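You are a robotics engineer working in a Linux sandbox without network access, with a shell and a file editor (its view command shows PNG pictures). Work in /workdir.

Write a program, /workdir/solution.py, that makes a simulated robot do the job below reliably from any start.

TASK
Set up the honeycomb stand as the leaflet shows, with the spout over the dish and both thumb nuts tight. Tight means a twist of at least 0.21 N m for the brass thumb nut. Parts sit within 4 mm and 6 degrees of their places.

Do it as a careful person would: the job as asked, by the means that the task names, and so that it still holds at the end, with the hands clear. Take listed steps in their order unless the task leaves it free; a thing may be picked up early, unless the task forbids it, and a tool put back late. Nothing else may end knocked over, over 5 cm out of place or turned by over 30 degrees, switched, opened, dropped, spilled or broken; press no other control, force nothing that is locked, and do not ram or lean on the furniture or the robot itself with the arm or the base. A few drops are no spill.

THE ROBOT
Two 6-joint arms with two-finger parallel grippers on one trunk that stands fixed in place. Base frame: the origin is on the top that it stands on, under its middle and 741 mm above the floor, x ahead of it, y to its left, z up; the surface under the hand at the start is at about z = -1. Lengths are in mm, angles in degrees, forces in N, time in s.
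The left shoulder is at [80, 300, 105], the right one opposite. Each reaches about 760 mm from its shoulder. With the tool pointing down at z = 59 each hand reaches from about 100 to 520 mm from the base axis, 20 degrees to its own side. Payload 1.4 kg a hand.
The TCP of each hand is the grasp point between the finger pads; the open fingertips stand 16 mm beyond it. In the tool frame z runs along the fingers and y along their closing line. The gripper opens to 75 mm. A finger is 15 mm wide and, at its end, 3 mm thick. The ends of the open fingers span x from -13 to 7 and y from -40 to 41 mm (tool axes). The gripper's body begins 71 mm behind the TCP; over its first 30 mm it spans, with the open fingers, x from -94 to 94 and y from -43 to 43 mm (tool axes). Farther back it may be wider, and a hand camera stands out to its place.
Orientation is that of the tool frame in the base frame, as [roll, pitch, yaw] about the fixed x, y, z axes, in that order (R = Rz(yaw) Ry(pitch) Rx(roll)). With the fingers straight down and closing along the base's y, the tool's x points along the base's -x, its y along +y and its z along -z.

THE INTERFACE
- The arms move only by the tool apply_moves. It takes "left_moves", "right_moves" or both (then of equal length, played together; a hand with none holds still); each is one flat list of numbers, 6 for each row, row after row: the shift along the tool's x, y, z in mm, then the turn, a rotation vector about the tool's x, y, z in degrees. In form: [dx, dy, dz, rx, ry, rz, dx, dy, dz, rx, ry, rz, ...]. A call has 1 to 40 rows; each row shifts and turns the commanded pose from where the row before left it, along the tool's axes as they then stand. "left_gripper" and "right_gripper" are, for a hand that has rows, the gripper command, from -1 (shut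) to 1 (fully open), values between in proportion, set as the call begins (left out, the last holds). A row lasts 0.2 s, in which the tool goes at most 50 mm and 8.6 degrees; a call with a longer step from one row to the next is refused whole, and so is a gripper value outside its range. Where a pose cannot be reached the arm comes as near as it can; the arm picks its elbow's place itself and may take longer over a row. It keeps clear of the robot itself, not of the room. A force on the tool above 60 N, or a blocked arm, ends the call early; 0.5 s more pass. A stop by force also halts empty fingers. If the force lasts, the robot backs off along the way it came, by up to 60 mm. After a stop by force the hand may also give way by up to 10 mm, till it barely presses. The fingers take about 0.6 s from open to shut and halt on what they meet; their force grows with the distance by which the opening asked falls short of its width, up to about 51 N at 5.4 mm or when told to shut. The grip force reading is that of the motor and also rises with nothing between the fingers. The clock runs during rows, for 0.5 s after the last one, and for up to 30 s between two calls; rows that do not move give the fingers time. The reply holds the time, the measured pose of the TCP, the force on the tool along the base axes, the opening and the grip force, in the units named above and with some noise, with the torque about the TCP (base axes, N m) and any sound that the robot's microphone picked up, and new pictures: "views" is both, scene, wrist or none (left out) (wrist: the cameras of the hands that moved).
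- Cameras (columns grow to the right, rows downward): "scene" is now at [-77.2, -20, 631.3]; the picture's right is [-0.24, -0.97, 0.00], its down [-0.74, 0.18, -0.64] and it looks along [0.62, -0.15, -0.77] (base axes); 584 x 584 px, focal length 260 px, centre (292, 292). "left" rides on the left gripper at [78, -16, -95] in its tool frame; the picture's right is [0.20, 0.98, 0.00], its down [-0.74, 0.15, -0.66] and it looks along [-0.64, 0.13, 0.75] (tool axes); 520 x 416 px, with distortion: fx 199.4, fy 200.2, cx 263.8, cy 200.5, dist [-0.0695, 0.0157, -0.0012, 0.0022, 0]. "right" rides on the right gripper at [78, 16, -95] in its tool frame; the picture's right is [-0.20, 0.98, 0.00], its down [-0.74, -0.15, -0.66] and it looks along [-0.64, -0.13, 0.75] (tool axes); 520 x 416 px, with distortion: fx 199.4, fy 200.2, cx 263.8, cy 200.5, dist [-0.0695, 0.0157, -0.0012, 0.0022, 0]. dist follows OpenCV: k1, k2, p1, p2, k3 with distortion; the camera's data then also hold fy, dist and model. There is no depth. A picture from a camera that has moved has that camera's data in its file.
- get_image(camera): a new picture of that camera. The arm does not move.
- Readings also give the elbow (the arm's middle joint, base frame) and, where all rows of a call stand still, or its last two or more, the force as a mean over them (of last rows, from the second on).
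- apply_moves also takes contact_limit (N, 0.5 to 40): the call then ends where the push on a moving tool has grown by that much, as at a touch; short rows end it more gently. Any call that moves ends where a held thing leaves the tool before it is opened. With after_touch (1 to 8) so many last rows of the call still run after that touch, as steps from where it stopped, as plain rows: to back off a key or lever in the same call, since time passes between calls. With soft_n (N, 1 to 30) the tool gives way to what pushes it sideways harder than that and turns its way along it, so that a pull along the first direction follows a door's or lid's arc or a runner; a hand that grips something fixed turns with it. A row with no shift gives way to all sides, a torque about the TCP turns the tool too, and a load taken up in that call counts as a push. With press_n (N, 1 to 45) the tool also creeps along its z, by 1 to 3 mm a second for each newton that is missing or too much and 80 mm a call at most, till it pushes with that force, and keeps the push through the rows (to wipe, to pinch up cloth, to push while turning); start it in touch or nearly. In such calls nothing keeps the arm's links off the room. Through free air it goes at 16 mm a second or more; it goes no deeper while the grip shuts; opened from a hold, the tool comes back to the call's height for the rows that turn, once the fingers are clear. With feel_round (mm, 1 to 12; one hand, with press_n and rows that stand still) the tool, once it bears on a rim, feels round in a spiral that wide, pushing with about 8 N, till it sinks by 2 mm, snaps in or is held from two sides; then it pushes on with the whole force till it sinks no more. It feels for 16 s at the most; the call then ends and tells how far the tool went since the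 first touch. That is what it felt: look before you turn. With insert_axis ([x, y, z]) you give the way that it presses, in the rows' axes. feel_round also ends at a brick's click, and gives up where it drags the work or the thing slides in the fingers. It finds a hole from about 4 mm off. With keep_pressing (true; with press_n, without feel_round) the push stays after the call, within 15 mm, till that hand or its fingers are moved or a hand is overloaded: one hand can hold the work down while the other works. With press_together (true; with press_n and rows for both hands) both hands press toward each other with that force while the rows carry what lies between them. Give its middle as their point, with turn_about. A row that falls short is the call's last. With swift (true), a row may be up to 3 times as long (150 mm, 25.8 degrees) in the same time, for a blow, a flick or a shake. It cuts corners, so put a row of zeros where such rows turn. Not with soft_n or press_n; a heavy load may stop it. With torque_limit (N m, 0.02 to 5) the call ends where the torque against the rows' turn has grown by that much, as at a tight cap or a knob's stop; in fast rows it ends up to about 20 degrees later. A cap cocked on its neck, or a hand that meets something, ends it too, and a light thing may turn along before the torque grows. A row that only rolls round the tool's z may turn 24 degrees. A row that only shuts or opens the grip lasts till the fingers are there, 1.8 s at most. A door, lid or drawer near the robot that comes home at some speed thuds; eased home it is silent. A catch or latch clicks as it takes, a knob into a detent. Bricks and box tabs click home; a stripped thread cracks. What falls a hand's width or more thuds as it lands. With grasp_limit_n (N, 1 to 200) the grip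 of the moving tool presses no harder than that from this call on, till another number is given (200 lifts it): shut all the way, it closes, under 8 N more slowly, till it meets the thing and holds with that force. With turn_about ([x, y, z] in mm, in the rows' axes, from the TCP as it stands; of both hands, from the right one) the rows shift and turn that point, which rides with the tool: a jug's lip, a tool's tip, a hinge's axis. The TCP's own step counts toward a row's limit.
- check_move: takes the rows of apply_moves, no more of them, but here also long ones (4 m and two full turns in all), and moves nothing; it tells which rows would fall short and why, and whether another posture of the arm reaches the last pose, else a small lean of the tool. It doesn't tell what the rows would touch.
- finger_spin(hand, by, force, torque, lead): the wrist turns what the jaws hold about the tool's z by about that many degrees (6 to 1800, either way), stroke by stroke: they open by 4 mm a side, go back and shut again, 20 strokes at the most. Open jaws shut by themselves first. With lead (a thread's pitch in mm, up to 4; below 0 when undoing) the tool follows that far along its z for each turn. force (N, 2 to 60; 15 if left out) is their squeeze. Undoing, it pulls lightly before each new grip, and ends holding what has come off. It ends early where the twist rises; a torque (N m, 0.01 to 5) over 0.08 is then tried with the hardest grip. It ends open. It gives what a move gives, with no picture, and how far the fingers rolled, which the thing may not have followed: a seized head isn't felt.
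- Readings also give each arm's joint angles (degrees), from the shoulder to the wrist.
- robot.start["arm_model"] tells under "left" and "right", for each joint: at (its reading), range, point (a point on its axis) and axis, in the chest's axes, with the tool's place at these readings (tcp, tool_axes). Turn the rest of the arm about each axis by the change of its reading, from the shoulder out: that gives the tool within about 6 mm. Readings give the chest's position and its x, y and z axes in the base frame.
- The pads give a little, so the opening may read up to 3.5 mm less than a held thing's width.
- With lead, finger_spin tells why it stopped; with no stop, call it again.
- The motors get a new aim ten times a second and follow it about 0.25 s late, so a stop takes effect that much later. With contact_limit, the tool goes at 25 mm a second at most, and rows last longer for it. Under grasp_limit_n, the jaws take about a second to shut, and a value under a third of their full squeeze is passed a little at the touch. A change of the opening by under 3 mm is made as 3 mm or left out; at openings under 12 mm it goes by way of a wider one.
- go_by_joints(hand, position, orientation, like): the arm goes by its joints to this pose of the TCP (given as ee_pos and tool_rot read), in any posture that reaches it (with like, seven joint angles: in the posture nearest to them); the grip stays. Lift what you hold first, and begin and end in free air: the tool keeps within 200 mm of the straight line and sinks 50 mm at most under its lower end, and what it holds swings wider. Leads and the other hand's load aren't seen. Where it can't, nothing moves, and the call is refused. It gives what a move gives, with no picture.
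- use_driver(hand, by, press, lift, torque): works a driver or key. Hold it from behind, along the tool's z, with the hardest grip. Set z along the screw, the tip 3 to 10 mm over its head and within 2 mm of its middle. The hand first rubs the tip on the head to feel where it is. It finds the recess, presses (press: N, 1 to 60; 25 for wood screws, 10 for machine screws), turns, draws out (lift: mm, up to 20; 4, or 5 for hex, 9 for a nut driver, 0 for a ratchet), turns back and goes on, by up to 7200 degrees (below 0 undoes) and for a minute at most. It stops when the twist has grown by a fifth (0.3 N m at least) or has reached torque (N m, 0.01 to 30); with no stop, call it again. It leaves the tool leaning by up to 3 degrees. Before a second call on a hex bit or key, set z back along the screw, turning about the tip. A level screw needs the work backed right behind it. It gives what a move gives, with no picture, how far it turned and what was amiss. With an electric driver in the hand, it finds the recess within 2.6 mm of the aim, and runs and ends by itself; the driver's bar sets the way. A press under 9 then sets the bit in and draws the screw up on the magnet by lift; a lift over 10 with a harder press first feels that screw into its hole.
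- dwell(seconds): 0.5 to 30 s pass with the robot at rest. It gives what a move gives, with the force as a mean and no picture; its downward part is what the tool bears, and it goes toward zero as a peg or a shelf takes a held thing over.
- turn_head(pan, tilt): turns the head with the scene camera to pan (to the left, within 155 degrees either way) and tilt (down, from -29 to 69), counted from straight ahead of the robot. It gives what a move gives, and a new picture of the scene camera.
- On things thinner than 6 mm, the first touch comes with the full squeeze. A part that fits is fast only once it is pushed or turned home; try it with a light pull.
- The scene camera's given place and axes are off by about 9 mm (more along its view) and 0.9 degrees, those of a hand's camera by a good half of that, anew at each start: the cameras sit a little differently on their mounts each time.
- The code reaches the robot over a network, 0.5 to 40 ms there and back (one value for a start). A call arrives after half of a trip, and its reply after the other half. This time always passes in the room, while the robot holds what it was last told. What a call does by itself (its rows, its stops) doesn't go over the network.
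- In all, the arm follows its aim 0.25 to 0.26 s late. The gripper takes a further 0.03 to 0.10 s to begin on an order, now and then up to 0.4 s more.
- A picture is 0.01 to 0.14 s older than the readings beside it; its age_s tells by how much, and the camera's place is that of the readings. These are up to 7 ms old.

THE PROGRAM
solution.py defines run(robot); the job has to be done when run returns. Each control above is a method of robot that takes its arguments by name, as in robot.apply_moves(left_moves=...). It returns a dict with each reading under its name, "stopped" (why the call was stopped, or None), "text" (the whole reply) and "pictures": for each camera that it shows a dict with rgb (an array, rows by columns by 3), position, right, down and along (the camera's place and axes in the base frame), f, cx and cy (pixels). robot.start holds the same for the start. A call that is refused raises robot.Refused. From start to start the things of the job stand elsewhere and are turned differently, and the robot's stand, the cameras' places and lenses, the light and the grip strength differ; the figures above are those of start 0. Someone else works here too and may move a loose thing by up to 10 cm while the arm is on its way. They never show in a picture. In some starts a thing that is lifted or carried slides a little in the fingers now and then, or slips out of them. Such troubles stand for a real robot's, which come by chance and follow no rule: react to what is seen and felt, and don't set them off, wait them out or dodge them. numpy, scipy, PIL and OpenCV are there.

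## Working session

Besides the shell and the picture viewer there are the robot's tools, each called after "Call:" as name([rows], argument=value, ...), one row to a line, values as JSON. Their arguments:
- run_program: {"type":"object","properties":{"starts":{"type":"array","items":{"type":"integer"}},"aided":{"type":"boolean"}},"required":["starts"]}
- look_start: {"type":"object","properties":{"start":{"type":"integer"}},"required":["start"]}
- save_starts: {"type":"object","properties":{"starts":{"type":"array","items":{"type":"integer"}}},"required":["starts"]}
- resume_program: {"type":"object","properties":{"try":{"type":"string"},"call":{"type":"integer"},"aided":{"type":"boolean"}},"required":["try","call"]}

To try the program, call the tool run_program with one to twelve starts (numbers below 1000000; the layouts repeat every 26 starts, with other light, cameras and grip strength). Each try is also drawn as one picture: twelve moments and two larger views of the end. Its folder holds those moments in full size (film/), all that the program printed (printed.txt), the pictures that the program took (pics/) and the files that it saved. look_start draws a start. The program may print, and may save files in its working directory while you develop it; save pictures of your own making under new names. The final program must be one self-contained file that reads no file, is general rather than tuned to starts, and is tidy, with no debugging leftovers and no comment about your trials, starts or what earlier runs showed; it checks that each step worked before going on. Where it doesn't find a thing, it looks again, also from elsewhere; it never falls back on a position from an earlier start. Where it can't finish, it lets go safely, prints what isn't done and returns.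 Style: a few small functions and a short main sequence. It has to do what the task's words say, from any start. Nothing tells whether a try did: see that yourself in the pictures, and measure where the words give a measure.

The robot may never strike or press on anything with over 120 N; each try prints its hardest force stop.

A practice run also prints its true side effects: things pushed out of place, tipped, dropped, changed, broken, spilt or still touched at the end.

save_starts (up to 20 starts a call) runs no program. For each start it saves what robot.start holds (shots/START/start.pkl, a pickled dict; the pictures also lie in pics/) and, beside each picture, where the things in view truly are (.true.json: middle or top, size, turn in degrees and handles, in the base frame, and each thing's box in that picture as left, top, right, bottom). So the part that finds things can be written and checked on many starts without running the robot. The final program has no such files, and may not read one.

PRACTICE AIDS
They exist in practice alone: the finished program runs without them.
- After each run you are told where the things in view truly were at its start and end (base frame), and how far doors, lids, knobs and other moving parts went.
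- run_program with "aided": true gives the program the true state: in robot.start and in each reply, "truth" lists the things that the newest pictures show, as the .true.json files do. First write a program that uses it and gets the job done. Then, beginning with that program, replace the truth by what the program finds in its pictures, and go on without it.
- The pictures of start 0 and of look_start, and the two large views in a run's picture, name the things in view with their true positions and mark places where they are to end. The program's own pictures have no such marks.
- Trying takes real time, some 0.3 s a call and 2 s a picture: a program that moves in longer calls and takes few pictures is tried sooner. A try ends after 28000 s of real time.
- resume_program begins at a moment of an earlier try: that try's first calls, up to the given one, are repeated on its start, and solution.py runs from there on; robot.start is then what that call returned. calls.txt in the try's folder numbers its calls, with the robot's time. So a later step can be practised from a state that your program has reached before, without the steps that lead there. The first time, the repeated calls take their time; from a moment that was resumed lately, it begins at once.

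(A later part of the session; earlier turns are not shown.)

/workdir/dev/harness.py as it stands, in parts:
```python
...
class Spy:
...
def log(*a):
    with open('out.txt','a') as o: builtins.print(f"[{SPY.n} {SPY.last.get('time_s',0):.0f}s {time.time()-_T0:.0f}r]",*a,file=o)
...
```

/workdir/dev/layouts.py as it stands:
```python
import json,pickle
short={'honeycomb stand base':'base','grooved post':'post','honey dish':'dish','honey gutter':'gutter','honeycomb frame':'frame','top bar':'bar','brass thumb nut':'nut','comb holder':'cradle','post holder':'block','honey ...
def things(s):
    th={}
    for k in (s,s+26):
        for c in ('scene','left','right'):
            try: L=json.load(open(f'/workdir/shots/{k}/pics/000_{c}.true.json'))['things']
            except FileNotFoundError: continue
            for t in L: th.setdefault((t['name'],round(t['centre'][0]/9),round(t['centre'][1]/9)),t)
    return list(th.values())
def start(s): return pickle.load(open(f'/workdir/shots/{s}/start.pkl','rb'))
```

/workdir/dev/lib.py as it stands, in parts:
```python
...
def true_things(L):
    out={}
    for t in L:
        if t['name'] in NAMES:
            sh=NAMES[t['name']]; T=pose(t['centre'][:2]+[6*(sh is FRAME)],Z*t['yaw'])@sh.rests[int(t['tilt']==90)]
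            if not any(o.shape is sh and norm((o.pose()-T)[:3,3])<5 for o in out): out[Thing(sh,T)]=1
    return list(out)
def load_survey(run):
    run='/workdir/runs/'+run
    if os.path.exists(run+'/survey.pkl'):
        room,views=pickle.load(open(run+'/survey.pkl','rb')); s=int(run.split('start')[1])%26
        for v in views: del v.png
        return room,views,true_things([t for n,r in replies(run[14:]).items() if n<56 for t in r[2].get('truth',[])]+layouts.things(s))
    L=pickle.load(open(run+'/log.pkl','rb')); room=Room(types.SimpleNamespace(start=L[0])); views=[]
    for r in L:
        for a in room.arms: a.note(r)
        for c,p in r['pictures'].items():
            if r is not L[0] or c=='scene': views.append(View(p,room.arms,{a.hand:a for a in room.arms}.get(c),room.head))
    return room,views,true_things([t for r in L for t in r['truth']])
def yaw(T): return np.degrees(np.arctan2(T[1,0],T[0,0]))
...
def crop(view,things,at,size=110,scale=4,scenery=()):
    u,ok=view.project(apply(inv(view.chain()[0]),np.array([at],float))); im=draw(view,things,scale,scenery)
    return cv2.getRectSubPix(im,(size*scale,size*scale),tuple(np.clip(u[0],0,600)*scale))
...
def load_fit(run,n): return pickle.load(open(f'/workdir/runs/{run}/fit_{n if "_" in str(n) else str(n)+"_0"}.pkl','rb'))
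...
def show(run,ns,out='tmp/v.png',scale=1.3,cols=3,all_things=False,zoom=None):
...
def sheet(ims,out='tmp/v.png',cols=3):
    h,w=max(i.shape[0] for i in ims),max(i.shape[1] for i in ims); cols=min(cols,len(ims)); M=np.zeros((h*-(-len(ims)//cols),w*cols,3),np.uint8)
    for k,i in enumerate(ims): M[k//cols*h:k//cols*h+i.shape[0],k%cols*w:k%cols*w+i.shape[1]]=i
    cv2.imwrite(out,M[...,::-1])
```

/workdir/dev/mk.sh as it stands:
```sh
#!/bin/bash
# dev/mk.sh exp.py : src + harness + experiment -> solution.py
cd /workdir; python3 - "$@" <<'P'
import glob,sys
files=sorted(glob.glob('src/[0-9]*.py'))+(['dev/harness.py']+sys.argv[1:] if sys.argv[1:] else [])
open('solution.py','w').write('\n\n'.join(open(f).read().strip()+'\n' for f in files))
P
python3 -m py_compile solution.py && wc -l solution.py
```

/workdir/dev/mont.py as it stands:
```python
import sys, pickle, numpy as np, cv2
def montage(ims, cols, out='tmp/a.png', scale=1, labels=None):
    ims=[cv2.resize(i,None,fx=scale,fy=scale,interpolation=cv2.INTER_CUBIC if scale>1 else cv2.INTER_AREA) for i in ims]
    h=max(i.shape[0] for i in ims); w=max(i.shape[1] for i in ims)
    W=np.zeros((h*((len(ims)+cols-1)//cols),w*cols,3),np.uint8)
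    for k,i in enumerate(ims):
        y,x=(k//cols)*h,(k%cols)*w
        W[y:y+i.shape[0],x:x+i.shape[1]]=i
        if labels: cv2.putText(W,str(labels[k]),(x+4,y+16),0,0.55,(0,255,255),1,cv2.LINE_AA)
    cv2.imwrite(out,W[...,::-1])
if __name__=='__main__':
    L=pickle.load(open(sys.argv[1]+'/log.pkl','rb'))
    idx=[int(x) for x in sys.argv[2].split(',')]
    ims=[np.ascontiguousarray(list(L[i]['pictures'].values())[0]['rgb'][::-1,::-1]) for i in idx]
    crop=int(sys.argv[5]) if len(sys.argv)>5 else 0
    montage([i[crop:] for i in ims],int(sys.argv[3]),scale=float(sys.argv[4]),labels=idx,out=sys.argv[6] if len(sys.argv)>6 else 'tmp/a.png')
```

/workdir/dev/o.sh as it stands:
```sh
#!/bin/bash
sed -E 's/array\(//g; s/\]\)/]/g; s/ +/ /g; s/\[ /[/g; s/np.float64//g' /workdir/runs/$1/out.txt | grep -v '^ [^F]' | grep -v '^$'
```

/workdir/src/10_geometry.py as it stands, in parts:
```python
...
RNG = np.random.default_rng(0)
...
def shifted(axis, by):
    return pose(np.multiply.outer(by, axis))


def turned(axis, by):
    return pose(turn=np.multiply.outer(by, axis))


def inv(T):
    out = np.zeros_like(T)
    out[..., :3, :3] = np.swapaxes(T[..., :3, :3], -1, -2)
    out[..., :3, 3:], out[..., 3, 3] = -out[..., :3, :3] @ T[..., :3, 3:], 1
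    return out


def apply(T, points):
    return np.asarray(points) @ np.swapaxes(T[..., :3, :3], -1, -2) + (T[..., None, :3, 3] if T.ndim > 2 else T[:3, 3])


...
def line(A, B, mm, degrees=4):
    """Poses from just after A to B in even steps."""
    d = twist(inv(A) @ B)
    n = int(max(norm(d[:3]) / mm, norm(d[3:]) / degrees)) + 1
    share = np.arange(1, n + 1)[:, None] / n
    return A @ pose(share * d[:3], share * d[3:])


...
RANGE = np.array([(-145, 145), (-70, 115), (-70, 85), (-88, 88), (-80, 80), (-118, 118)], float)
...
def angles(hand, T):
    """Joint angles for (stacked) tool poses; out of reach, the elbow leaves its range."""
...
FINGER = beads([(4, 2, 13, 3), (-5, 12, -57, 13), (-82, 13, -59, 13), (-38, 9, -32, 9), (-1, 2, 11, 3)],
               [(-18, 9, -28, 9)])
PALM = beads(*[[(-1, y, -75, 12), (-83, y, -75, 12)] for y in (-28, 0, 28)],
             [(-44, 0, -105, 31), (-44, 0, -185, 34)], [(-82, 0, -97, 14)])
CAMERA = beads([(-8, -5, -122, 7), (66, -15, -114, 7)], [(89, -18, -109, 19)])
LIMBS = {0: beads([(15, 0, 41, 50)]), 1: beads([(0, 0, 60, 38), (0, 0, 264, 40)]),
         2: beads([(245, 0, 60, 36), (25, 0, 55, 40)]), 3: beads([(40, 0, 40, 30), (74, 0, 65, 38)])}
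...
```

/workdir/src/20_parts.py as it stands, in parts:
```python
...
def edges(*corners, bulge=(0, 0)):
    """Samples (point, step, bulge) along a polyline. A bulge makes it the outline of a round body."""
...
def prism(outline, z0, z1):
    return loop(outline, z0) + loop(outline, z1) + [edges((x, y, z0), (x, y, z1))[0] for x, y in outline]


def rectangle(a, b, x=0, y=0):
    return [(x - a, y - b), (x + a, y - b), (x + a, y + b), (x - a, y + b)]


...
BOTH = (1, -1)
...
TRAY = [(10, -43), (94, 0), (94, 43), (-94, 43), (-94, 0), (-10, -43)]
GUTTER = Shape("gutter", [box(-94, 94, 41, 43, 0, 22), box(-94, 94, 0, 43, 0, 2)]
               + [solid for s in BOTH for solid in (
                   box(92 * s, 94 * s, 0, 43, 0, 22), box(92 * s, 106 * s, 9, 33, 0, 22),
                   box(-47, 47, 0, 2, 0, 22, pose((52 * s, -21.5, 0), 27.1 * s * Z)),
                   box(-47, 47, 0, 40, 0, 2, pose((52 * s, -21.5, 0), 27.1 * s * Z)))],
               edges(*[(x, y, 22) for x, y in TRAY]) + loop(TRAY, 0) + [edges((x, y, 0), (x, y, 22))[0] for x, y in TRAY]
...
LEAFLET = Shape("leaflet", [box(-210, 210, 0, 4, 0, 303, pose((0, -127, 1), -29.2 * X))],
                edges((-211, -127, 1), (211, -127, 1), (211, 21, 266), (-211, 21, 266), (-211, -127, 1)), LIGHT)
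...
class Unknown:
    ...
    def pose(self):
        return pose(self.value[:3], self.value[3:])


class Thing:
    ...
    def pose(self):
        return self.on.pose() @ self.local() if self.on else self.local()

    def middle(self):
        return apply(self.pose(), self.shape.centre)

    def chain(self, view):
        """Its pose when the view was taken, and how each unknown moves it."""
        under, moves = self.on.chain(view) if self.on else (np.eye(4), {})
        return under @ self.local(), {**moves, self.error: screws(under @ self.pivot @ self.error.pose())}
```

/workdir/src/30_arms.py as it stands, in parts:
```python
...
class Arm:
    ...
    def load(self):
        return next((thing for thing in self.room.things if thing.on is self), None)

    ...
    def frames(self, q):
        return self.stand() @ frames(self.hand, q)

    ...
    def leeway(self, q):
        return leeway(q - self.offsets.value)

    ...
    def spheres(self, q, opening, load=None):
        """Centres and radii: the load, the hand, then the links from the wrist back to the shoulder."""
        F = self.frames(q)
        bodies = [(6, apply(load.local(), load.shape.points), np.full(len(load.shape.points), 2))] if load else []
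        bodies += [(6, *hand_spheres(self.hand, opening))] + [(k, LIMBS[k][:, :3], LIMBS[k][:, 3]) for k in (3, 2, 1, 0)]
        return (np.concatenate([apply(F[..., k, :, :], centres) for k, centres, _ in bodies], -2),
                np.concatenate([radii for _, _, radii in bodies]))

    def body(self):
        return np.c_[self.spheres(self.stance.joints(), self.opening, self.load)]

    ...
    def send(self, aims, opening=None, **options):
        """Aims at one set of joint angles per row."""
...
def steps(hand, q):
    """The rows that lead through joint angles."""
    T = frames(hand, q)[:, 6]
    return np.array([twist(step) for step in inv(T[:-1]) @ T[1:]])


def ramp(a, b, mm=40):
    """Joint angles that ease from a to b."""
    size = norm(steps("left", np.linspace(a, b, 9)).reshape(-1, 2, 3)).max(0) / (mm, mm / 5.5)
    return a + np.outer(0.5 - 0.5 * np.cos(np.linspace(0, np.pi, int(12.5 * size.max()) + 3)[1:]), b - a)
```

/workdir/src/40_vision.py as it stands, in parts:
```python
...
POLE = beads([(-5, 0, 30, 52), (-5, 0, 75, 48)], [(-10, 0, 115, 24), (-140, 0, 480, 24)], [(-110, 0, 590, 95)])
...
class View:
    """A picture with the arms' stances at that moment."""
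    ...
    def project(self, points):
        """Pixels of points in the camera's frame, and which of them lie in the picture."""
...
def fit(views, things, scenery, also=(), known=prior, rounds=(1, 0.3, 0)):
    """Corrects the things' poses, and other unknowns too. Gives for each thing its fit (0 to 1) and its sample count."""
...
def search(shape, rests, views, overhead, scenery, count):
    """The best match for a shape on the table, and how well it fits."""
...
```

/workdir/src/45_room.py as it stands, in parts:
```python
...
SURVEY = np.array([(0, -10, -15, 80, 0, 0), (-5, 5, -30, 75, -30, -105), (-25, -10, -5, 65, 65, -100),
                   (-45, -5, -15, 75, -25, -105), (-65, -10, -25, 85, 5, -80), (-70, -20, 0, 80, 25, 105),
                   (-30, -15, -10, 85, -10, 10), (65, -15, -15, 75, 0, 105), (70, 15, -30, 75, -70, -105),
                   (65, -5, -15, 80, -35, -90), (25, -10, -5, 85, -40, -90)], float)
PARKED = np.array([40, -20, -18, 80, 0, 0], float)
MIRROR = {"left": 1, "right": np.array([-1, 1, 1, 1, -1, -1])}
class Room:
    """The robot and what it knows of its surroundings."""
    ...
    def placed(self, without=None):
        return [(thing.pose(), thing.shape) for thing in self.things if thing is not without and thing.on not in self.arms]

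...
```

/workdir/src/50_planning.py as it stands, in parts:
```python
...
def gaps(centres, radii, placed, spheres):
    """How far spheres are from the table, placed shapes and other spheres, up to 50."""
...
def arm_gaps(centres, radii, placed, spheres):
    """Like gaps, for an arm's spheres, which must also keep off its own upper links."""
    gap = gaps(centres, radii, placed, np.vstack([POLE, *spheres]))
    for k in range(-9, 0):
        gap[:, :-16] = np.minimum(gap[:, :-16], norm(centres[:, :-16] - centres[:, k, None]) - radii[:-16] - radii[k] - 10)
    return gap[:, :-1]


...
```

```bash
cd /workdir && cat > tmp/e5.py <<'E'
def run(robot):
    global print; print=log
    raw=robot; robot=Spy(robot); room=Room(robot); out=[]
    try:
        for arm in room.arms:
            F = frames(arm.hand, arm.aim)
            leaning = F[6] @ turned(F[1, :3, 1] @ F[6, :3, :3], -np.arange(60))
            q = angles(arm.hand, shifted(Z, np.linspace(0, 330 - F[6, 2, 3], 16))[:, None] @ leaning)
            arm.send(q[np.arange(16), (leeway(q) > 0).argmax(1)]); arm.send(ramp(arm.aim, SURVEY[-1] * MIRROR[arm.hand]))
        L,R=room.arms
        for ql in (PARKED,(-45,10,-30,40,0,0),(-50,15,-35,30,-50,80),(-30,20,-40,60,-60,-90),(0,-10,-15,80,0,0)):
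            L.send(ramp(L.aim,np.array(ql,float))); B=L.body()
            Q=RNG.uniform(RANGE[:,0]+4,RANGE[:,1]-4,(6000,6)); Q=Q[leeway(Q)>3]; c,r=R.spheres(Q,75)
            g=gaps(c+1000*Z,r,[],B+(0,0,1000,0)).min(1); gp=gaps(c+1000*Z,r,[],POLE+(0,0,1000,0)).min(1); gs=arm_gaps(c+1000*Z,r,[],[]).min(1)
            for q in list(Q[(g<10)&(c[...,2].min(1)>0)][:45])+list(Q[gp<10][:12])+list(Q[gs<20][:12]):
                path=np.linspace(R.aim,q,41)
                try: rep=raw.check_move(right_moves=steps('right',path).ravel().tolist())
                except raw.Refused as e: log('ref',e); continue
                out.append((L.aim.copy(),path,rep['text']))
        pickle.dump(out,open('probe.pkl','wb'))
    except Exception: log(traceback.format_exc())
E
dev/mk.sh tmp/e5.py
```

```text
1299 solution.py
```

Call:
run_program(starts=[0], aided=true)

```text
start 0: the program ran to its end; ended at 54 s after 355 calls; force stops 0; side effects: none; picture: runs/020_start0/film.png
truly, at the start (base frame, mm): honeycomb stand base middle [355.0, -46.0, 16.0], turned -95.0 degrees; grooved post middle [194.0, -52.0, 103.0], turned 42.0 degrees; grooved post middle [498.0, 86.0, 103.0], turned 177.0 degrees; honey dish middle [206.0, -301.0, 16.0], turned 80.0 degrees; honey gutter middle [231.0, -492.0, 10.0], turned -60.0 degrees; honeycomb frame middle [435.0, 262.0, 55.0], turned -93.0 degrees; top bar middle [492.0, -390.0, 5.0], turned 136.0 degrees; brass thumb nut middle [502.0, -17.0, 7.0], turned 103.0 degrees; brass thumb nut middle [113.0, -100.0, 7.0], turned -180.0 degrees; comb holder middle [435.0, 262.0, 10.0], turned -93.0 degrees; post holder middle [272.0, 238.0, 13.0], turned -85.0 degrees; honeycomb stand leaflet middle [641.0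, -6.0, 131.0], turned -84.0 degrees
truly, at the end (base frame, mm): honeycomb stand base middle [355.0, -46.0, 16.0], turned -95.0 degrees; grooved post middle [194.0, -52.0, 103.0], turned 42.0 degrees; grooved post middle [498.0, 86.0, 103.0], turned 177.0 degrees; honey dish middle [206.0, -301.0, 16.0], turned 80.0 degrees; honey gutter middle [231.0, -492.0, 10.0], turned -60.0 degrees; honeycomb frame middle [435.0, 262.0, 55.0], turned -93.0 degrees; top bar middle [492.0, -390.0, 5.0], turned 136.0 degrees; brass thumb nut middle [502.0, -17.0, 7.0], turned 103.0 degrees; brass thumb nut middle [113.0, -100.0, 7.0], turned -180.0 degrees; post holder middle [272.0, 238.0, 13.0], turned -85.0 degrees; comb holder middle [435.0, 262.0, 10.0], turned -93.0 degrees
```

```bash
cd /workdir && R=$(ls runs | tail -1); cat runs/$R/out.txt | head; python3 - <<E
import pickle,collections,re
o=pickle.load(open('runs/$R/probe.pkl','rb')); print(len(o))
for k in (0,50,60,100): print(o[k][2][:500]); print()
E
```

```text
345
right hand would fall short: row 35, 36, 37, 38, 39, 40 (row 35: the arm would meet the other arm; short by 10.0 mm and 2.0 degrees; no clear posture reaches the last pose from here)

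right hand would fall short: row 25, 26, 27, 28, 29, 30, 31, 32, 33, 34, 35, 36, 37, 38, 39, 40 (row 25: the arm would meet the robot's body; short by 9.0 mm and 1.0 degrees; no clear posture reaches the last pose from here)

right hand would fall short: row 34, 35, 36, 37, 38, 39, 40 (row 34: the arm would meet the robot's body; short by 2.0 mm and 3.0 degrees; no clear posture reaches the last pose from here)

right hand would fall short: row 28, 29, 30, 31, 32, 33, 34, 35, 36, 37, 38, 39, 40 (row 28: the arm would meet the other arm; short by 8.0 mm and 6.0 degrees; no clear posture reaches the last pose from here; it does with the tool turned by [13.0, -7.0, -1.0] degrees about the base axes)
cat: runs/020_start0/out.txt: No such file or directory
```

```bash
cd /workdir && cat > tmp/a.py <<'E'
exec(open('dev/lib.py').read())
import re,collections
o=pickle.load(open('runs/020_start0/probe.pkl','rb'))
room=Room(types.SimpleNamespace(start=layouts.start(0))); L,R=room.arms
names=['fin']*(2*len(FINGER))+['palm']*len(PALM)+['cam']*len(CAMERA)+sum([[n]*len(LIMBS[k]) for k,n in((3,'wrist'),(2,'fore'),(1,'upper'),(0,'foot'))],[])
print(collections.Counter(names))
res=collections.defaultdict(list)
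for ql,path,text in o:
    m=re.search(r'\(row (\d+): ([^;]*)',text); why=m.group(2) if m else 'ok'; k=int(m.group(1)) if m else 40
    c,r=R.spheres(path[k],75); C,Rr=L.spheres(ql,75)
    D=cdist(c,C)-r[:,None]-Rr; i,j=np.unravel_index(D.argmin(),D.shape)
    P=cdist(c,POLE[:,:3])-r[:,None]-POLE[:,3]; a,b=np.unravel_index(P.argmin(),P.shape)
    S=(cdist(c[:-16],c[-9:])-r[:-16,None]-r[-9:]); u,v=np.unravel_index(S.argmin(),S.shape)
    res[why].append((round(D.min()),names[i],names[j],round(P.min()),names[a],int(POLE[b,2]),round(S.min()),names[u],v,c[a].round().tolist()))
for why,l in res.items():
    print(why,len(l))
    if 'other' in why: print(sorted([x[:3] for x in l])[::-1][:40],np.percentile([x[0] for x in l],[10,50,90]))
    elif 'body' in why: print(*sorted([x[3:] for x in l],key=lambda x:-min(x[0],x[3]))[:25],sep='\n')
    else: print(sorted([(x[0],x[3],x[6]) for x in l])[:20])
E
python3 tmp/a.py | sed 's/np.int64//g'
```

```text
Counter({'fin': 48, 'palm': 25, 'cam': 10, 'fore': 6, 'upper': 6, 'wrist': 2, 'foot': 1})
the arm would meet the other arm 201
[(32, 'palm', 'fore'), (20, 'fin', 'upper'), (19, 'fin', 'fore'), (15, 'fore', 'fin'), (15, 'fore', 'fin'), (14, 'fore', 'fin'), (14, 'fore', 'fin'), (14, 'cam', 'fin'), (13, 'wrist', 'fin'), (13, 'fore', 'fin'), (12, 'fore', 'fin'), (12, 'fin', 'upper'), (11, 'palm', 'fin'), (11, 'fore', 'fin'), (10, 'fin', 'upper'), (10, 'cam', 'cam'), (9, 'wrist', 'fin'), (9, 'fore', 'fin'), (9, 'fore', 'fin'), (9, 'fore', 'fin'), (9, 'fin', 'upper'), (9, 'cam', 'upper'), (8, 'fin', 'wrist'), (7, 'fore', 'fin'), (7, 'fore', 'fin'), (6, 'fore', 'fin'), (6, 'fin', 'upper'), (5, 'fore', 'fin'), (5, 'fin', 'foot'), (5, 'fin', 'cam'), (4, 'wrist', 'palm'), (4, 'fore', 'fin'), (4, 'fore', 'fin'), (3, 'wrist', 'fin'), (3, 'wrist',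 'fin'), (3, 'wrist', 'fin'), (3, 'fore', 'fin'), (3, 'fore', 'fin'), (3, 'fin', 'wrist'), (3, 'cam', 'upper')] [-22.  -7.   9.]
ok 44
[(-31, 205, 154), (-24, 208, 151), (-20, 202, 139), (-20, 207, 158), (-19, 132, 158), (-19, 206, 149), (-16, 201, 159), (-15, 123, 153), (-14, 204, 131), (-12, 175, 163), (-12, 191, 168), (-12, 200, 161), (-12, 209, 144), (-11, 204, 162), (-10, 206, 147), (-8, 208, 152), (-6, 208, 130), (-4, 19, 145), (-3, 141, 172), (-3, 147, 138)]
the arm would meet the robot's body 100
(114, 'cam', 30, 136, 'palm', (0), [54.0, 173.0, 58.0])
(104, 'upper', 75, 161, 'palm', (0), [135.0, -81.0, 178.0])
(100, 'upper', 75, 161, 'palm', (0), [117.0, -82.0, 191.0])
(223, 'foot', 75, 80, 'cam', (2), [55.0, -314.0, 105.0])
(79, 'fin', 75, 166, 'palm', (0), [61.0, 117.0, 114.0])
(79, 'upper', 199, 162, 'palm', (0), [83.0, -57.0, 245.0])
(68, 'upper', 199, 134, 'palm', (0), [80.0, -48.0, 229.0])
(63, 'upper', 143, 135, 'palm', (0), [97.0, -30.0, 184.0])
(225, 'foot', 75, 62, 'fin', (8), [58.0, -315.0, 105.0])
(223, 'foot', 75, 61, 'fin', (8), [54.0, -314.0, 105.0])
(72, 'cam', 30, 51, 'fin', (8), [120.0, -68.0, 20.0])
(225, 'foot', 75, 48, 'cam', (2), [62.0, -315.0, 105.0])
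(222, 'foot', 75, 42, 'cam', (8), [52.0, -313.0, 105.0])
(210, 'fin', 30, 41, 'fin', (8), [73.0, -253.0, 10.0])
(225, 'foot', 75, 41, 'fin', (8), [66.0, -314.0, 105.0])
(38, 'fore', 30, 49, 'fin', (8), [114.0, -25.0, 62.0])
(38, 'fore', 30, 49, 'fin', (8), [114.0, -25.0, 62.0])
(35, 'upper', 30, 158, 'palm', (0), [116.0, -26.0, 59.0])
(198, 'upper', 283, 33, 'fin', (8), [72.0, -211.0, 345.0])
(225, 'foot', 75, 32, 'fin', (8), [63.0, -315.0, 105.0])
(111, 'fin', 75, 31, 'cam', (8), [103.0, -119.0, 94.0])
(215, 'foot', 75, 29, 'cam', (8), [75.0, -301.0, 105.0])
(29, 'wrist', 171, 36, 'cam', (2), [37.0, -51.0, 207.0])
(28, 'cam', 75, 61, 'fin', (8), [78.0, -44.0, 88.0])
(224, 'foot', 75, 28, 'cam', (8), [68.0, -313.0, 105.0])
```

```bash
cd /workdir && cat >> tmp/a.py <<'E'
print('----')
rows=[]
for ql,path,text in o:
    m=re.search(r'\(row (\d+): ([^;]*)',text)
    if m and 'body' in m.group(2):
        k=int(m.group(1)); c,r=R.spheres(path[k][None],75)
        g=arm_gaps(c,r,room.placed(),[L.body()])[0]; 
        rows.append((round(g.min()),names[g.argmin()],c[0,g.argmin()].round().tolist(),frames('right',path[k])[6,:3,3].round().tolist(),path[k].round().tolist()))
print(*sorted(rows)[::-1][:14],sep='\n')
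E
python3 tmp/a.py | sed -n '/----/,$p'
```

```text
----
(26, 'cam', [92.0, -223.0, 179.0], [107.0, -165.0, 61.0], [95.0, -15.0, 46.0, 65.0, -15.0, -21.0])
(21, 'cam', [137.0, -248.0, 145.0], [134.0, -137.0, 73.0], [27.0, -4.0, 44.0, 65.0, 49.0, -31.0])
(16, 'cam', [108.0, -350.0, 168.0], [179.0, -429.0, 89.0], [-61.0, -34.0, 48.0, 55.0, 16.0, -6.0])
(14, 'fin', [139.0, -463.0, 17.0], [121.0, -432.0, 38.0], [-80.0, -11.0, 46.0, 68.0, -2.0, 77.0])
(14, 'fin', [111.0, -226.0, 78.0], [97.0, -191.0, 59.0], [56.0, 3.0, 38.0, 78.0, 1.0, 40.0])
(13, 'cam', [129.0, -360.0, 127.0], [31.0, -436.0, 80.0], [-57.0, -2.0, 45.0, 78.0, -47.0, 48.0])
(13, 'cam', [94.0, -355.0, 167.0], [121.0, -460.0, 91.0], [-81.0, -38.0, 49.0, 54.0, 13.0, -1.0])
(11, 'fin', [117.0, -223.0, 96.0], [177.0, -227.0, 50.0], [79.0, 6.0, 49.0, 71.0, -26.0, -45.0])
(9, 'fin', [175.0, -259.0, 12.0], [192.0, -243.0, 45.0], [-25.0, -6.0, 55.0, 59.0, 41.0, -2.0])
(7, 'cam', [24.0, -262.0, 166.0], [136.0, -206.0, 123.0], [100.0, -37.0, 46.0, 82.0, -44.0, 46.0])
(4, 'cam', [-7.0, -324.0, 141.0], [-137.0, -329.0, 166.0], [-121.0, -53.0, 61.0, 36.0, -68.0, -4.0])
(1, 'fin', [-9.0, 14.0, 215.0], [39.0, 60.0, 179.0], [94.0, -18.0, 31.0, 22.0, -2.0, -1.0])
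(0, 'fin', [41.0, -217.0, 97.0], [-32.0, -198.0, 93.0], [72.0, -6.0, 52.0, 75.0, 44.0, 5.0])
(0, 'fin', [-45.0, 23.0, 299.0], [22.0, 114.0, 308.0], [94.0, -22.0, 34.0, -4.0, 16.0, -71.0])
```

```bash
cd /workdir && for r in 013_start5 013_start8 013_start2 013_start7 013_start14; do echo == $r; dev/o.sh $r | grep -E 'held|final|checkpoint (dish|post|gutter|comb|top)|Trouble' | sed -E 's/\[\(.*//' | cut -c1-170; done | head -90
```

```text
== 013_start5
[65 214s 257r] held 56.3 ([0.25], [146]) [-0.09 -0.64 2.64 -0.77 4.86 -0.88] [2.32 1.93 -2.27]
[80 248s 302r] final ([0.28, 0.39], [246, 619]) [1. -0.07 2.01 -0.66 0.72 -0.02] 
[80 248s 302r] checkpoint dish
[90 268s 320r] held 21.0 ([0.52], [225]) [2.43 0.02 -0.9 1.44 0.61 1.08] [-0.95 0.13 -2.52]
[103 289s 346r] final ([0.46, 0.47], [302, 170]) [-0.26 0.37 1.91 -1.53 -0.37 0.76] 
[103 289s 346r] checkpoint post
[112 304s 362r] held 21.2 ([0.5], [186]) [2.01 0.33 1.84 -1.66 0.06 -2.12] [-0.68 0.98 0.18]
[123 321s 384r] final ([0.61, 0.42], [205, 221]) [-0.81 0.76 0.76 0.17 -0.13 -0.68] 
[123 321s 384r] checkpoint post
[134 343s 403r] held 2.1 ([0.41], [229]) [-3.78 -2.18 8.63 -0.72 -1.41 2.83] [-2.48 -0.45 -8.88]
[153 384s 456r] final ([0.28, 0.34], [452, 347]) [1.15 0.37 -1.83 1.9 0.05 -0.07] 
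[153 384s 456r] checkpoint gutter
[163 409s 476r] held 23.7 ([0.6], [61]) [-0.2 0.79 -0.07 0.38 -0.01 0.02] [-2.11 -1.07 -5.97]
[184 449s 528r] final ([0.38, 0.29], [211, 173]) [0.42 0.54 0.2 0.29 0.05 0.38] 
[184 449s 528r] checkpoint comb frame
[194 472s 548r] held 35.1 ([0.6], [97]) [1.59 0.34 1.34 -0.15 0.37 0.13] [-2.27 -0.49 -9.19]
[207 506s 589r] final ([0.51, 0.43], [277, 266]) [-0.7 1.04 0.96 -0.19 0.12 0.23] 
[207 506s 589r] checkpoint top bar
[218 532s 612r] held 26.9 ([0.36], [54]) [0.4 0.24 -1.15 -0.05 -0.5 -0.01] [-2.61 0.29 -3.6 ]
== 013_start8
[66 217s 255r] held 56.5 ([0.32], [154]) [-0.68 0.11 0.27 0.47 -2.18 0.48] [0.35 -1.5 -0.8 ]
[77 238s 281r] final ([0.34, 0.48], [152, 382]) [-0.53 -0.55 1.98 -0.22 1.62 0.04] 
[77 238s 281r] checkpoint dish
[87 254s 298r] held 21.4 ([0.53], [201]) [-0.09 -0.22 -1.12 0.04 0.19 0.42] [0.44 -0.13 -2.41]
[100 284s 336r] held 21.4 ([0.4], [160]) [-2.93 0.25 4.01 -1.2 -0.32 -0.22] [0.47 -1.13 -0.08]
[137 337s 415r] final ([0.47, 0.42], [225, 188]) [0.55 -2.14 7.2 1.74 -0.16 -2.52] 
[137 337s 415r] checkpoint post
[147 356s 431r] held 45.7 ([0.69], [255]) [-0.29 -0.26 -0.76 -0.02 -0.23 0.13] [0.07 0.58 -1.69]
[160 387s 472r] held 21.8 ([0.48], [145]) [0.55 -0. 8.03 -2.25 0.52 0.19] [1.39 -1.59 1.56]
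[170 413s 509r] final ([0.57, 0.45], [168, 158]) [0.55 0.27 3.43 0.09 -0.09 0.83] 
[170 413s 509r] checkpoint post
[180 432s 527r] held 2.2 ([0.34], [295]) [-3.07 1.05 7.18 0.42 -0.5 2.45] [-2.4 -3.44 -9.27]
[202 484s 593r] final ([0.29, 0.35], [574, 336]) [2.05 0.95 -0.82 2.41 -0.24 -0.98] 
[202 484s 593r] checkpoint gutter
[213 510s 617r] held 23.8 ([0.41], [167]) [-0.4 -0.09 -1.94 -0.06 -0.52 0.39] [-3.15 -1.61 -5.73]
[234 555s 672r] held 23.8 ([0.47], [199]) [-0.35 0.36 0.22 0.43 0.63 -0.99] [-1.54 1.32 -3.21]
[258 608s 760r] final ([0.25, 0.27], [122, 160]) [-0.03 0.42 0.01 0.99 -0.33 0.23] 
[258 608s 760r] checkpoint comb frame
[269 635s 785r] held 35.3 ([0.6], [184]) [-0.74 0.26 3.98 0.59 -0.48 0.23] [-1.92 1.77 -5.12]
[287 681s 842r] final ([0.57, 0.34], [419, 195]) [0.21 -0.24 -0.1 1.29 -0.19 -0.58] 
[287 681s 842r] checkpoint top bar
[298 708s 866r] held 26.5 ([0.38], [44]) [0.07 -0.05 -0.54 0.17 -0.59 -0.21] [0.6 3.23 -10.06]
== 013_start2
[65 216s 263r] held 56.2 ([0.3], [136]) [-0.82 -0.08 0.09 -0.37 -6.43 -0.6 ] [-1.56 -2.09 -2.84]
[74 231s 285r] final ([0.35, 0.42], [145, 294]) [-1. -0.68 0.43 0.67 -0.61 -0.04] 
[74 231s 285r] checkpoint dish
<run_path>.Trouble: out of reach
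== 013_start7
[65 213s 252r] held 57.5 ([0.33], [157]) [-0.58 0.26 0.11 -0.1 0.63 0.04] [-1.24 0.19 -3.06]
[74 228s 271r] final ([0.28, 0.52], [154, 333]) [1.25 0.08 0.6 0.34 -0.31 -0.06] 
[74 228s 271r] checkpoint dish
[84 249s 290r] held 21.3 ([0.67], [180]) [-1.56 -1.03 -2.1 -0.14 0.71 -0.38] [-0.57 -0.1 -1.38]
<run_path>.Trouble: it does not go in
== 013_start14
[65 216s 260r] held 55.7 ([0.31], [134]) [-0.89 0.5 0.75 0.96 -1.99 1.34] [-1.16 0.85 -6.32]
[74 238s 291r] final ([0.37, 0.51], [148, 296]) [0.5 -0.52 1.99 -0.28 0.2 0.05] 
[74 238s 291r] checkpoint dish
<run_path>.Trouble: out of reach
```

```bash
cd /workdir && cat > tmp/a.py <<'E'
exec(open('dev/lib.py').read())
show('013_start5',[127,134,140],scale=1.45,cols=2)
im=cv2.imread('tmp/v.png'); cv2.imwrite('tmp/v.png',im[:im.shape[0]*2//3])
E
python3 tmp/a.py
```

```text
(no output)
```

View /workdir/tmp/v.png

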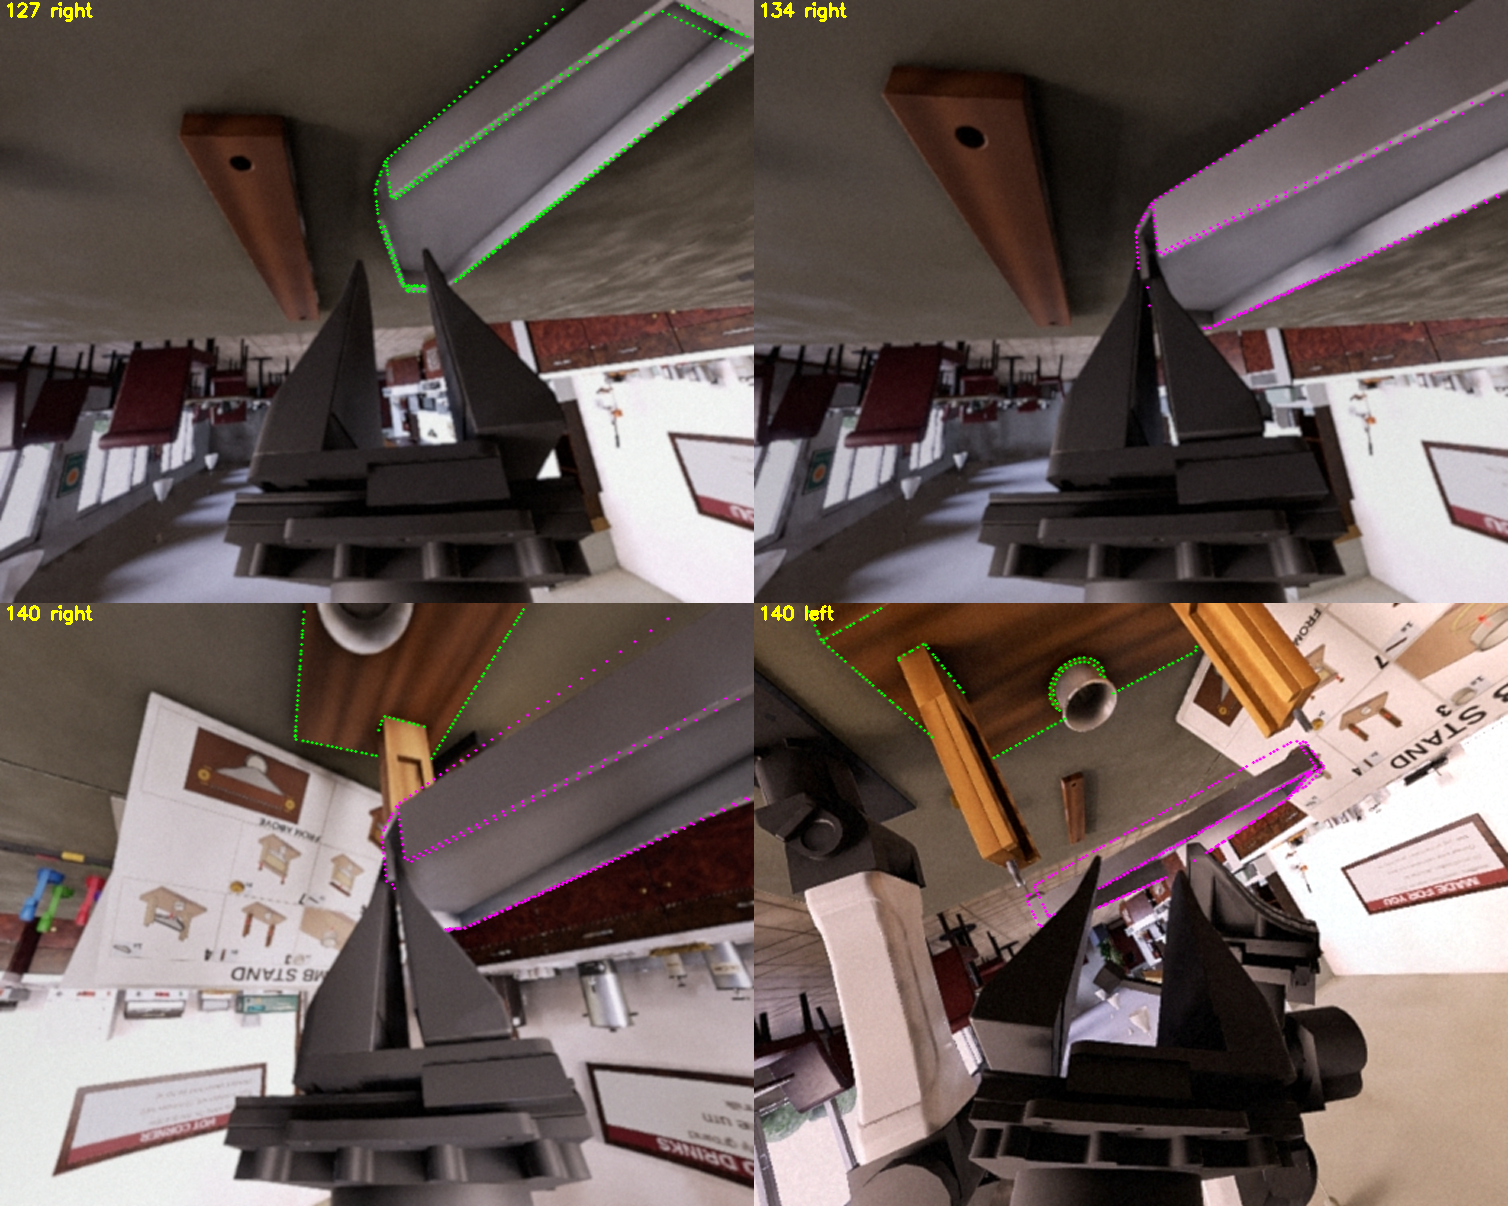

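```bash
cd /workdir && cat > tmp/a.py <<'E'
exec(open('dev/lib.py').read())
data=[]
for r in ('013_start5','013_start8'):
    for n in sorted(os.listdir('runs/'+r)):
        if n.startswith('fit_') and 124<int(n.split('_')[1])<205:
            d=load_fit(r,n[4:-4])
            if d[2][0].shape is GUTTER: data.append(d); print(r,n,len(d[1]))
def mk(zb,zs,zf,top=22):
    zz=[zf,zs,zb,zb,zs,zf]
    L=(edges(*[(x, y, top) for x, y in TRAY]) + edges(*[(x,y,z) for (x,y),z in zip(TRAY+TRAY[:1],zz+zz[:1])]) + [edges((x, y, z), (x, y, top))[0] for (x, y),z in zip(TRAY,zz)]
               + edges(*[(x, y, top) for x, y in ((9, -41.2), (92, 1.2), (92, 41), (-92, 41), (-92, 1.2), (-9, -41.2))])
               + prism(rectangle(6, 12, 100, 21), 0, 22) + prism(rectangle(6, 12, -100, 21), 0, 22))
    GUTTER.edges=np.vstack(L)
for p in [(0,0,0),(1,1,1),(2,2,2),(3,3,3),(4,4,4),(0,2,2),(2,2,0),(4,2,0),(0,0,0,20),(0,0,0,21)]:
    mk(*p); out=[]; e=[]
    for room,views,things,tr,res in data:
        t=things[0]; keep=t.error.value.copy()
        out.append(fit(views,[t],room.things)[0][0]); 
        if len(views)==1 and t.on: e.append(t.error.value.copy().round(1))
        t.error.value[:]=keep
    print(p,np.array(out),np.mean(out).round(3),*e)
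E
python3 tmp/a.py
```

```text
013_start5 fit_127_0.pkl 1
013_start5 fit_134_0.pkl 1
013_start5 fit_140_0.pkl 3
013_start5 fit_153_0.pkl 2
013_start8 fit_173_0.pkl 1
013_start8 fit_180_0.pkl 1
013_start8 fit_187_0.pkl 3
013_start8 fit_202_0.pkl 2
(0, 0, 0) [0.35 0.41 0.32 0.27 0.29 0.33 0.33 0.29] 0.325 [-3.4 -2.2  7.8 -0.4 -1.1  2.8] [-3.1 -1.7  5.3  1.4 -0.8  3. ]
(1, 1, 1) [0.38 0.41 0.32 0.28 0.3  0.35 0.34 0.29] 0.334 [-2.2 -1.9  6.5 -0.4 -1.1  2.6] [-1.5 -1.4  4.1  1.3 -0.7  3. ]
(2, 2, 2) [0.37 0.4  0.32 0.28 0.32 0.36 0.33 0.3 ] 0.336 [-0.4 -1.7  4.   0.  -0.5  2.2] [-0.8 -2.1  3.   1.1 -0.7  2.5]
(3, 3, 3) [0.37 0.39 0.32 0.27 0.33 0.41 0.33 0.3 ] 0.34 [ 1.7 -1.7  0.9  0.7 -0.   2.1] [ 3.1 -0.2 -1.6  2.8 -0.4  2.9]
(4, 4, 4) [0.33 0.4  0.33 0.27 0.3  0.39 0.34 0.28] 0.33 [-0.4 -0.3  1.7 -0.4  0.8 -0.6] [ 3.3 -1.8 -2.6  2.1  0.3  2. ]
(0, 2, 2) [0.37 0.4  0.32 0.28 0.32 0.37 0.34 0.28] 0.334 [-0.3 -1.7  4.   0.1 -0.6  2.3] [-1.  -2.5  3.1  1.  -0.7  2.4]
(2, 2, 0) [0.36 0.45 0.32 0.27 0.29 0.36 0.34 0.31] 0.337 [-3.4 -1.5  7.9 -1.4 -0.6  1.4] [-4.8 -2.1  8.  -1.2 -0.3  1. ]
(4, 2, 0) [0.36 0.45 0.32 0.27 0.29 0.35 0.34 0.3 ] 0.335 [-3.4 -1.5  7.8 -1.4 -0.6  1.4] [-4.6 -2.1  7.5 -0.9 -0.3  1.1]
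(0, 0, 0, 20) [0.25 0.47 0.28 0.32 0.24 0.48 0.29 0.33] 0.332 [ 0.7 -1.8 -2.6  1.7  0.4  2.3] [ 1.4 -0.2 -3.9  2.9  0.3  2.5]
(0, 0, 0, 21) [0.33 0.5  0.3  0.31 0.32 0.45 0.31 0.32] 0.355 [-0.7 -2.   0.7  1.3 -0.2  2.5] [-1.1 -1.1  0.5  2.  -0.3  2.6]
```

```bash
cd /workdir && cat > tmp/a.py <<'E'
exec(open('dev/lib.py').read())
data=[load_fit('013_start5',n) for n in (127,134,140,153)]+[load_fit('013_start8',n) for n in (173,180,187,202)]
def mk(top,zb,zf,th,sx,sy,cy,hx,lt,lb):
    TR=[(sx, sy), (hx, cy), (hx, 43), (-hx, 43), (-hx, cy), (-sx, sy)]
    zs=(zb+zf)/2; zz=[zf,zs,zb,zb,zs,zf]
    L=(edges(*[(x, y, top) for x, y in TR]) + edges(*[(x,y,z) for (x,y),z in zip(TR+TR[:1],zz+zz[:1])]) + [edges((x, y, z), (x, y, top))[0] for (x, y),z in zip(TR,zz)]
               + edges(*[(x, y, top) for x, y in ((sx-.46*th, sy+.89*th), (hx-th, cy+.6*th), (hx-th, 43-th), (th-hx, 43-th), (th-hx, cy+.6*th), (.46*th-sx, sy+.89*th))])
               + prism(rectangle(6, 12, 100, 21), lb, lt) + prism(rectangle(6, 12, -100, 21), lb, lt))
    GUTTER.edges=np.vstack(L)
def score(p):
    mk(*p); out=[]
    for room,views,things,tr,res in data:
        t=things[0]; keep=t.error.value.copy(); out.append(fit(views,[t],room.things,rounds=(0.15,0,0))[0][0]); t.error.value[:]=keep
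    return np.mean(out)
p=np.array([21.5,1,1,2,10,-43,0,94,22,0.]); mk(*p)
for room,views,things,tr,res in data: fit(views,things[:1],room.things)
best=score(p)
for step in (2,1,1,.5):
    for i in range(len(p)):
        for s in BOTH:
            q=p.copy(); q[i]+=s*step*(.4 if i==3 else 1); v=score(q)
            if v>best+.001: best,p=v,q; break
    print(p,best,flush=True)
mk(*p); ims=[]
for room,views,things,tr,res in data:
    t=things[0]; print(fit(views,[t],room.things)[0],t.error.value)
    ims+=[crop(v,[t],t.middle(),250,2,room.things) for v in views]
sheet([ims[k] for k in (0,5,7,8,12,13)],cols=3)
E
python3 tmp/a.py
```

```text
[ 21.5   3.    1.    2.   12.  -43.    0.   94.   22.    2. ] 0.3504610616407695
[ 20.5   4.    1.    1.6  12.  -43.    0.   94.   21.    1. ] 0.37772010639858083
[ 20.5   5.    1.    1.6  11.  -42.    0.   95.   21.    1. ] 0.4119117530532279
[ 20.5   5.    0.5   1.4  11.  -41.5   0.5  95.   21.    1. ] 0.4531125657538198
[0.56] [ 0.34  6.3   0.   -0.   -0.   -0.36]
[0.6] [ 1.89  0.43 -0.76  0.73 -0.18  1.76]
[0.38] [ 1.99  0.1  -7.56 -0.5   1.59 -3.02]
[0.48] [-0.4  -0.04  0.16  2.22 -0.16 -0.59]
[0.29] [ 1.36  1.11  0.03  0.01 -0.01  0.11]
[0.6] [0.53 0.2  0.24 0.29 0.3  1.16]
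[0.33] [ 1.36  0.25 -6.68 -0.51  0.99 -2.91]
[0.34] [-0.08 -1.66  2.06  1.98  0.48 -0.03]
```

View /workdir/tmp/v.png

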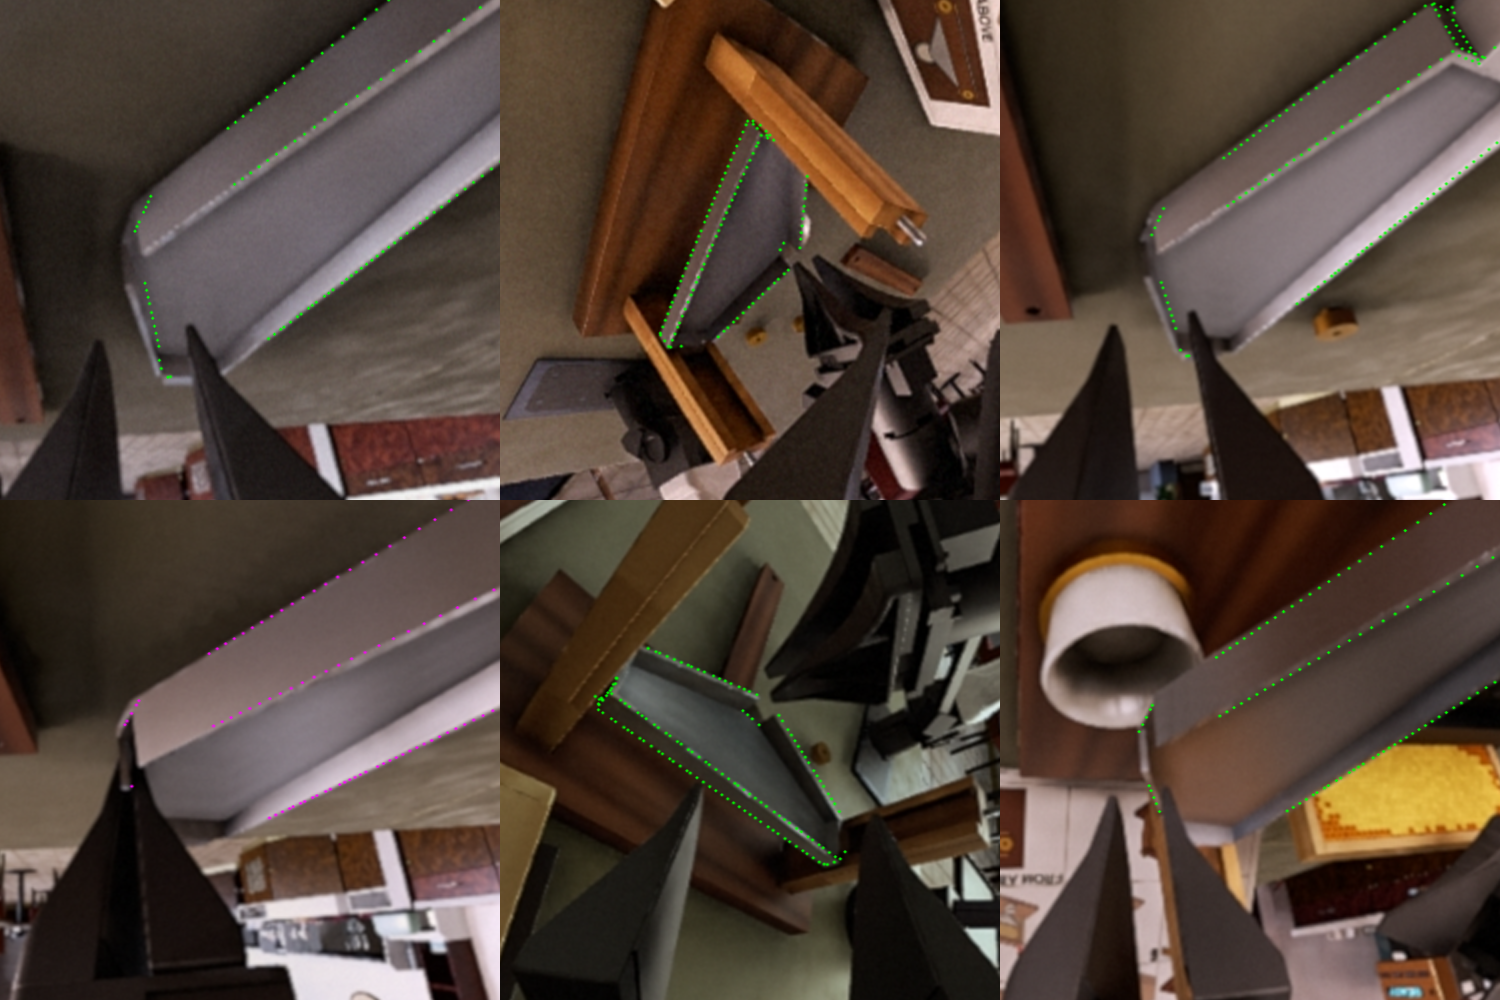

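```bash
cd /workdir && cat > tmp/a.py <<'E'
exec(open('dev/lib.py').read())
ims=[]; ys=[]
for s in range(26):
    st=layouts.start(s); room=Room(types.SimpleNamespace(start=st)); v=View(st['pictures']['scene'],room.arms,mount=room.head)
    G=np.stack(np.meshgrid(np.arange(1000,-100,-5.5),np.arange(850,-850,-5.5),[0],indexing='ij'),-1)[:,:,0]
    px,ok=v.project(apply(inv(v.chain()[0]),G)); im=cv2.remap(v.rgb,np.float32(px),None,cv2.INTER_LINEAR)*ok[...,None].astype(np.uint8)
    cv2.line(im,(0,int(400/5.5)),(400,int(400/5.5)),(255,255,0),1); cv2.putText(im,str(s),(4,14),0,.5,(0,255,0),2); ims.append(im)
    T=true_things(layouts.things(s)); ys.append([(round(yaw(t.pose())),int(t.pose()[0,3])) for t in T if t.shape is LEAFLET]+[int(max(apply(t.pose(),t.shape.points)[:,0].max() for t in T if t.shape is not LEAFLET))])
print(ys); sheet(ims[:25],cols=5)
E
python3 tmp/a.py
```

```text
[[(-84, 692), 595], [(-83, 698), 556], [(-86, 630), 551], [(-89, 679), 502], [(-95, 656), 551], [(-96, 681), 517], [(-91, 693), 544], [(-94, 683), 539], [(-86, 635), 540], [(-97, 709), 564], [(-83, 691), 666], [(-91, 672), 594], [(-79, 686), 768], [636], [(-89, 666), 670], [(-91, 696), 641], [(-93, 683), 575], [(-83, 698), 579], [593], [(-91, 689), 679], [(-89, 695), 609], [(-96, 716), 567], [(-95, 726), 584], [(-91, 689), 591], [(-139, 697), 857], [(-91, 732), 578]]
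```

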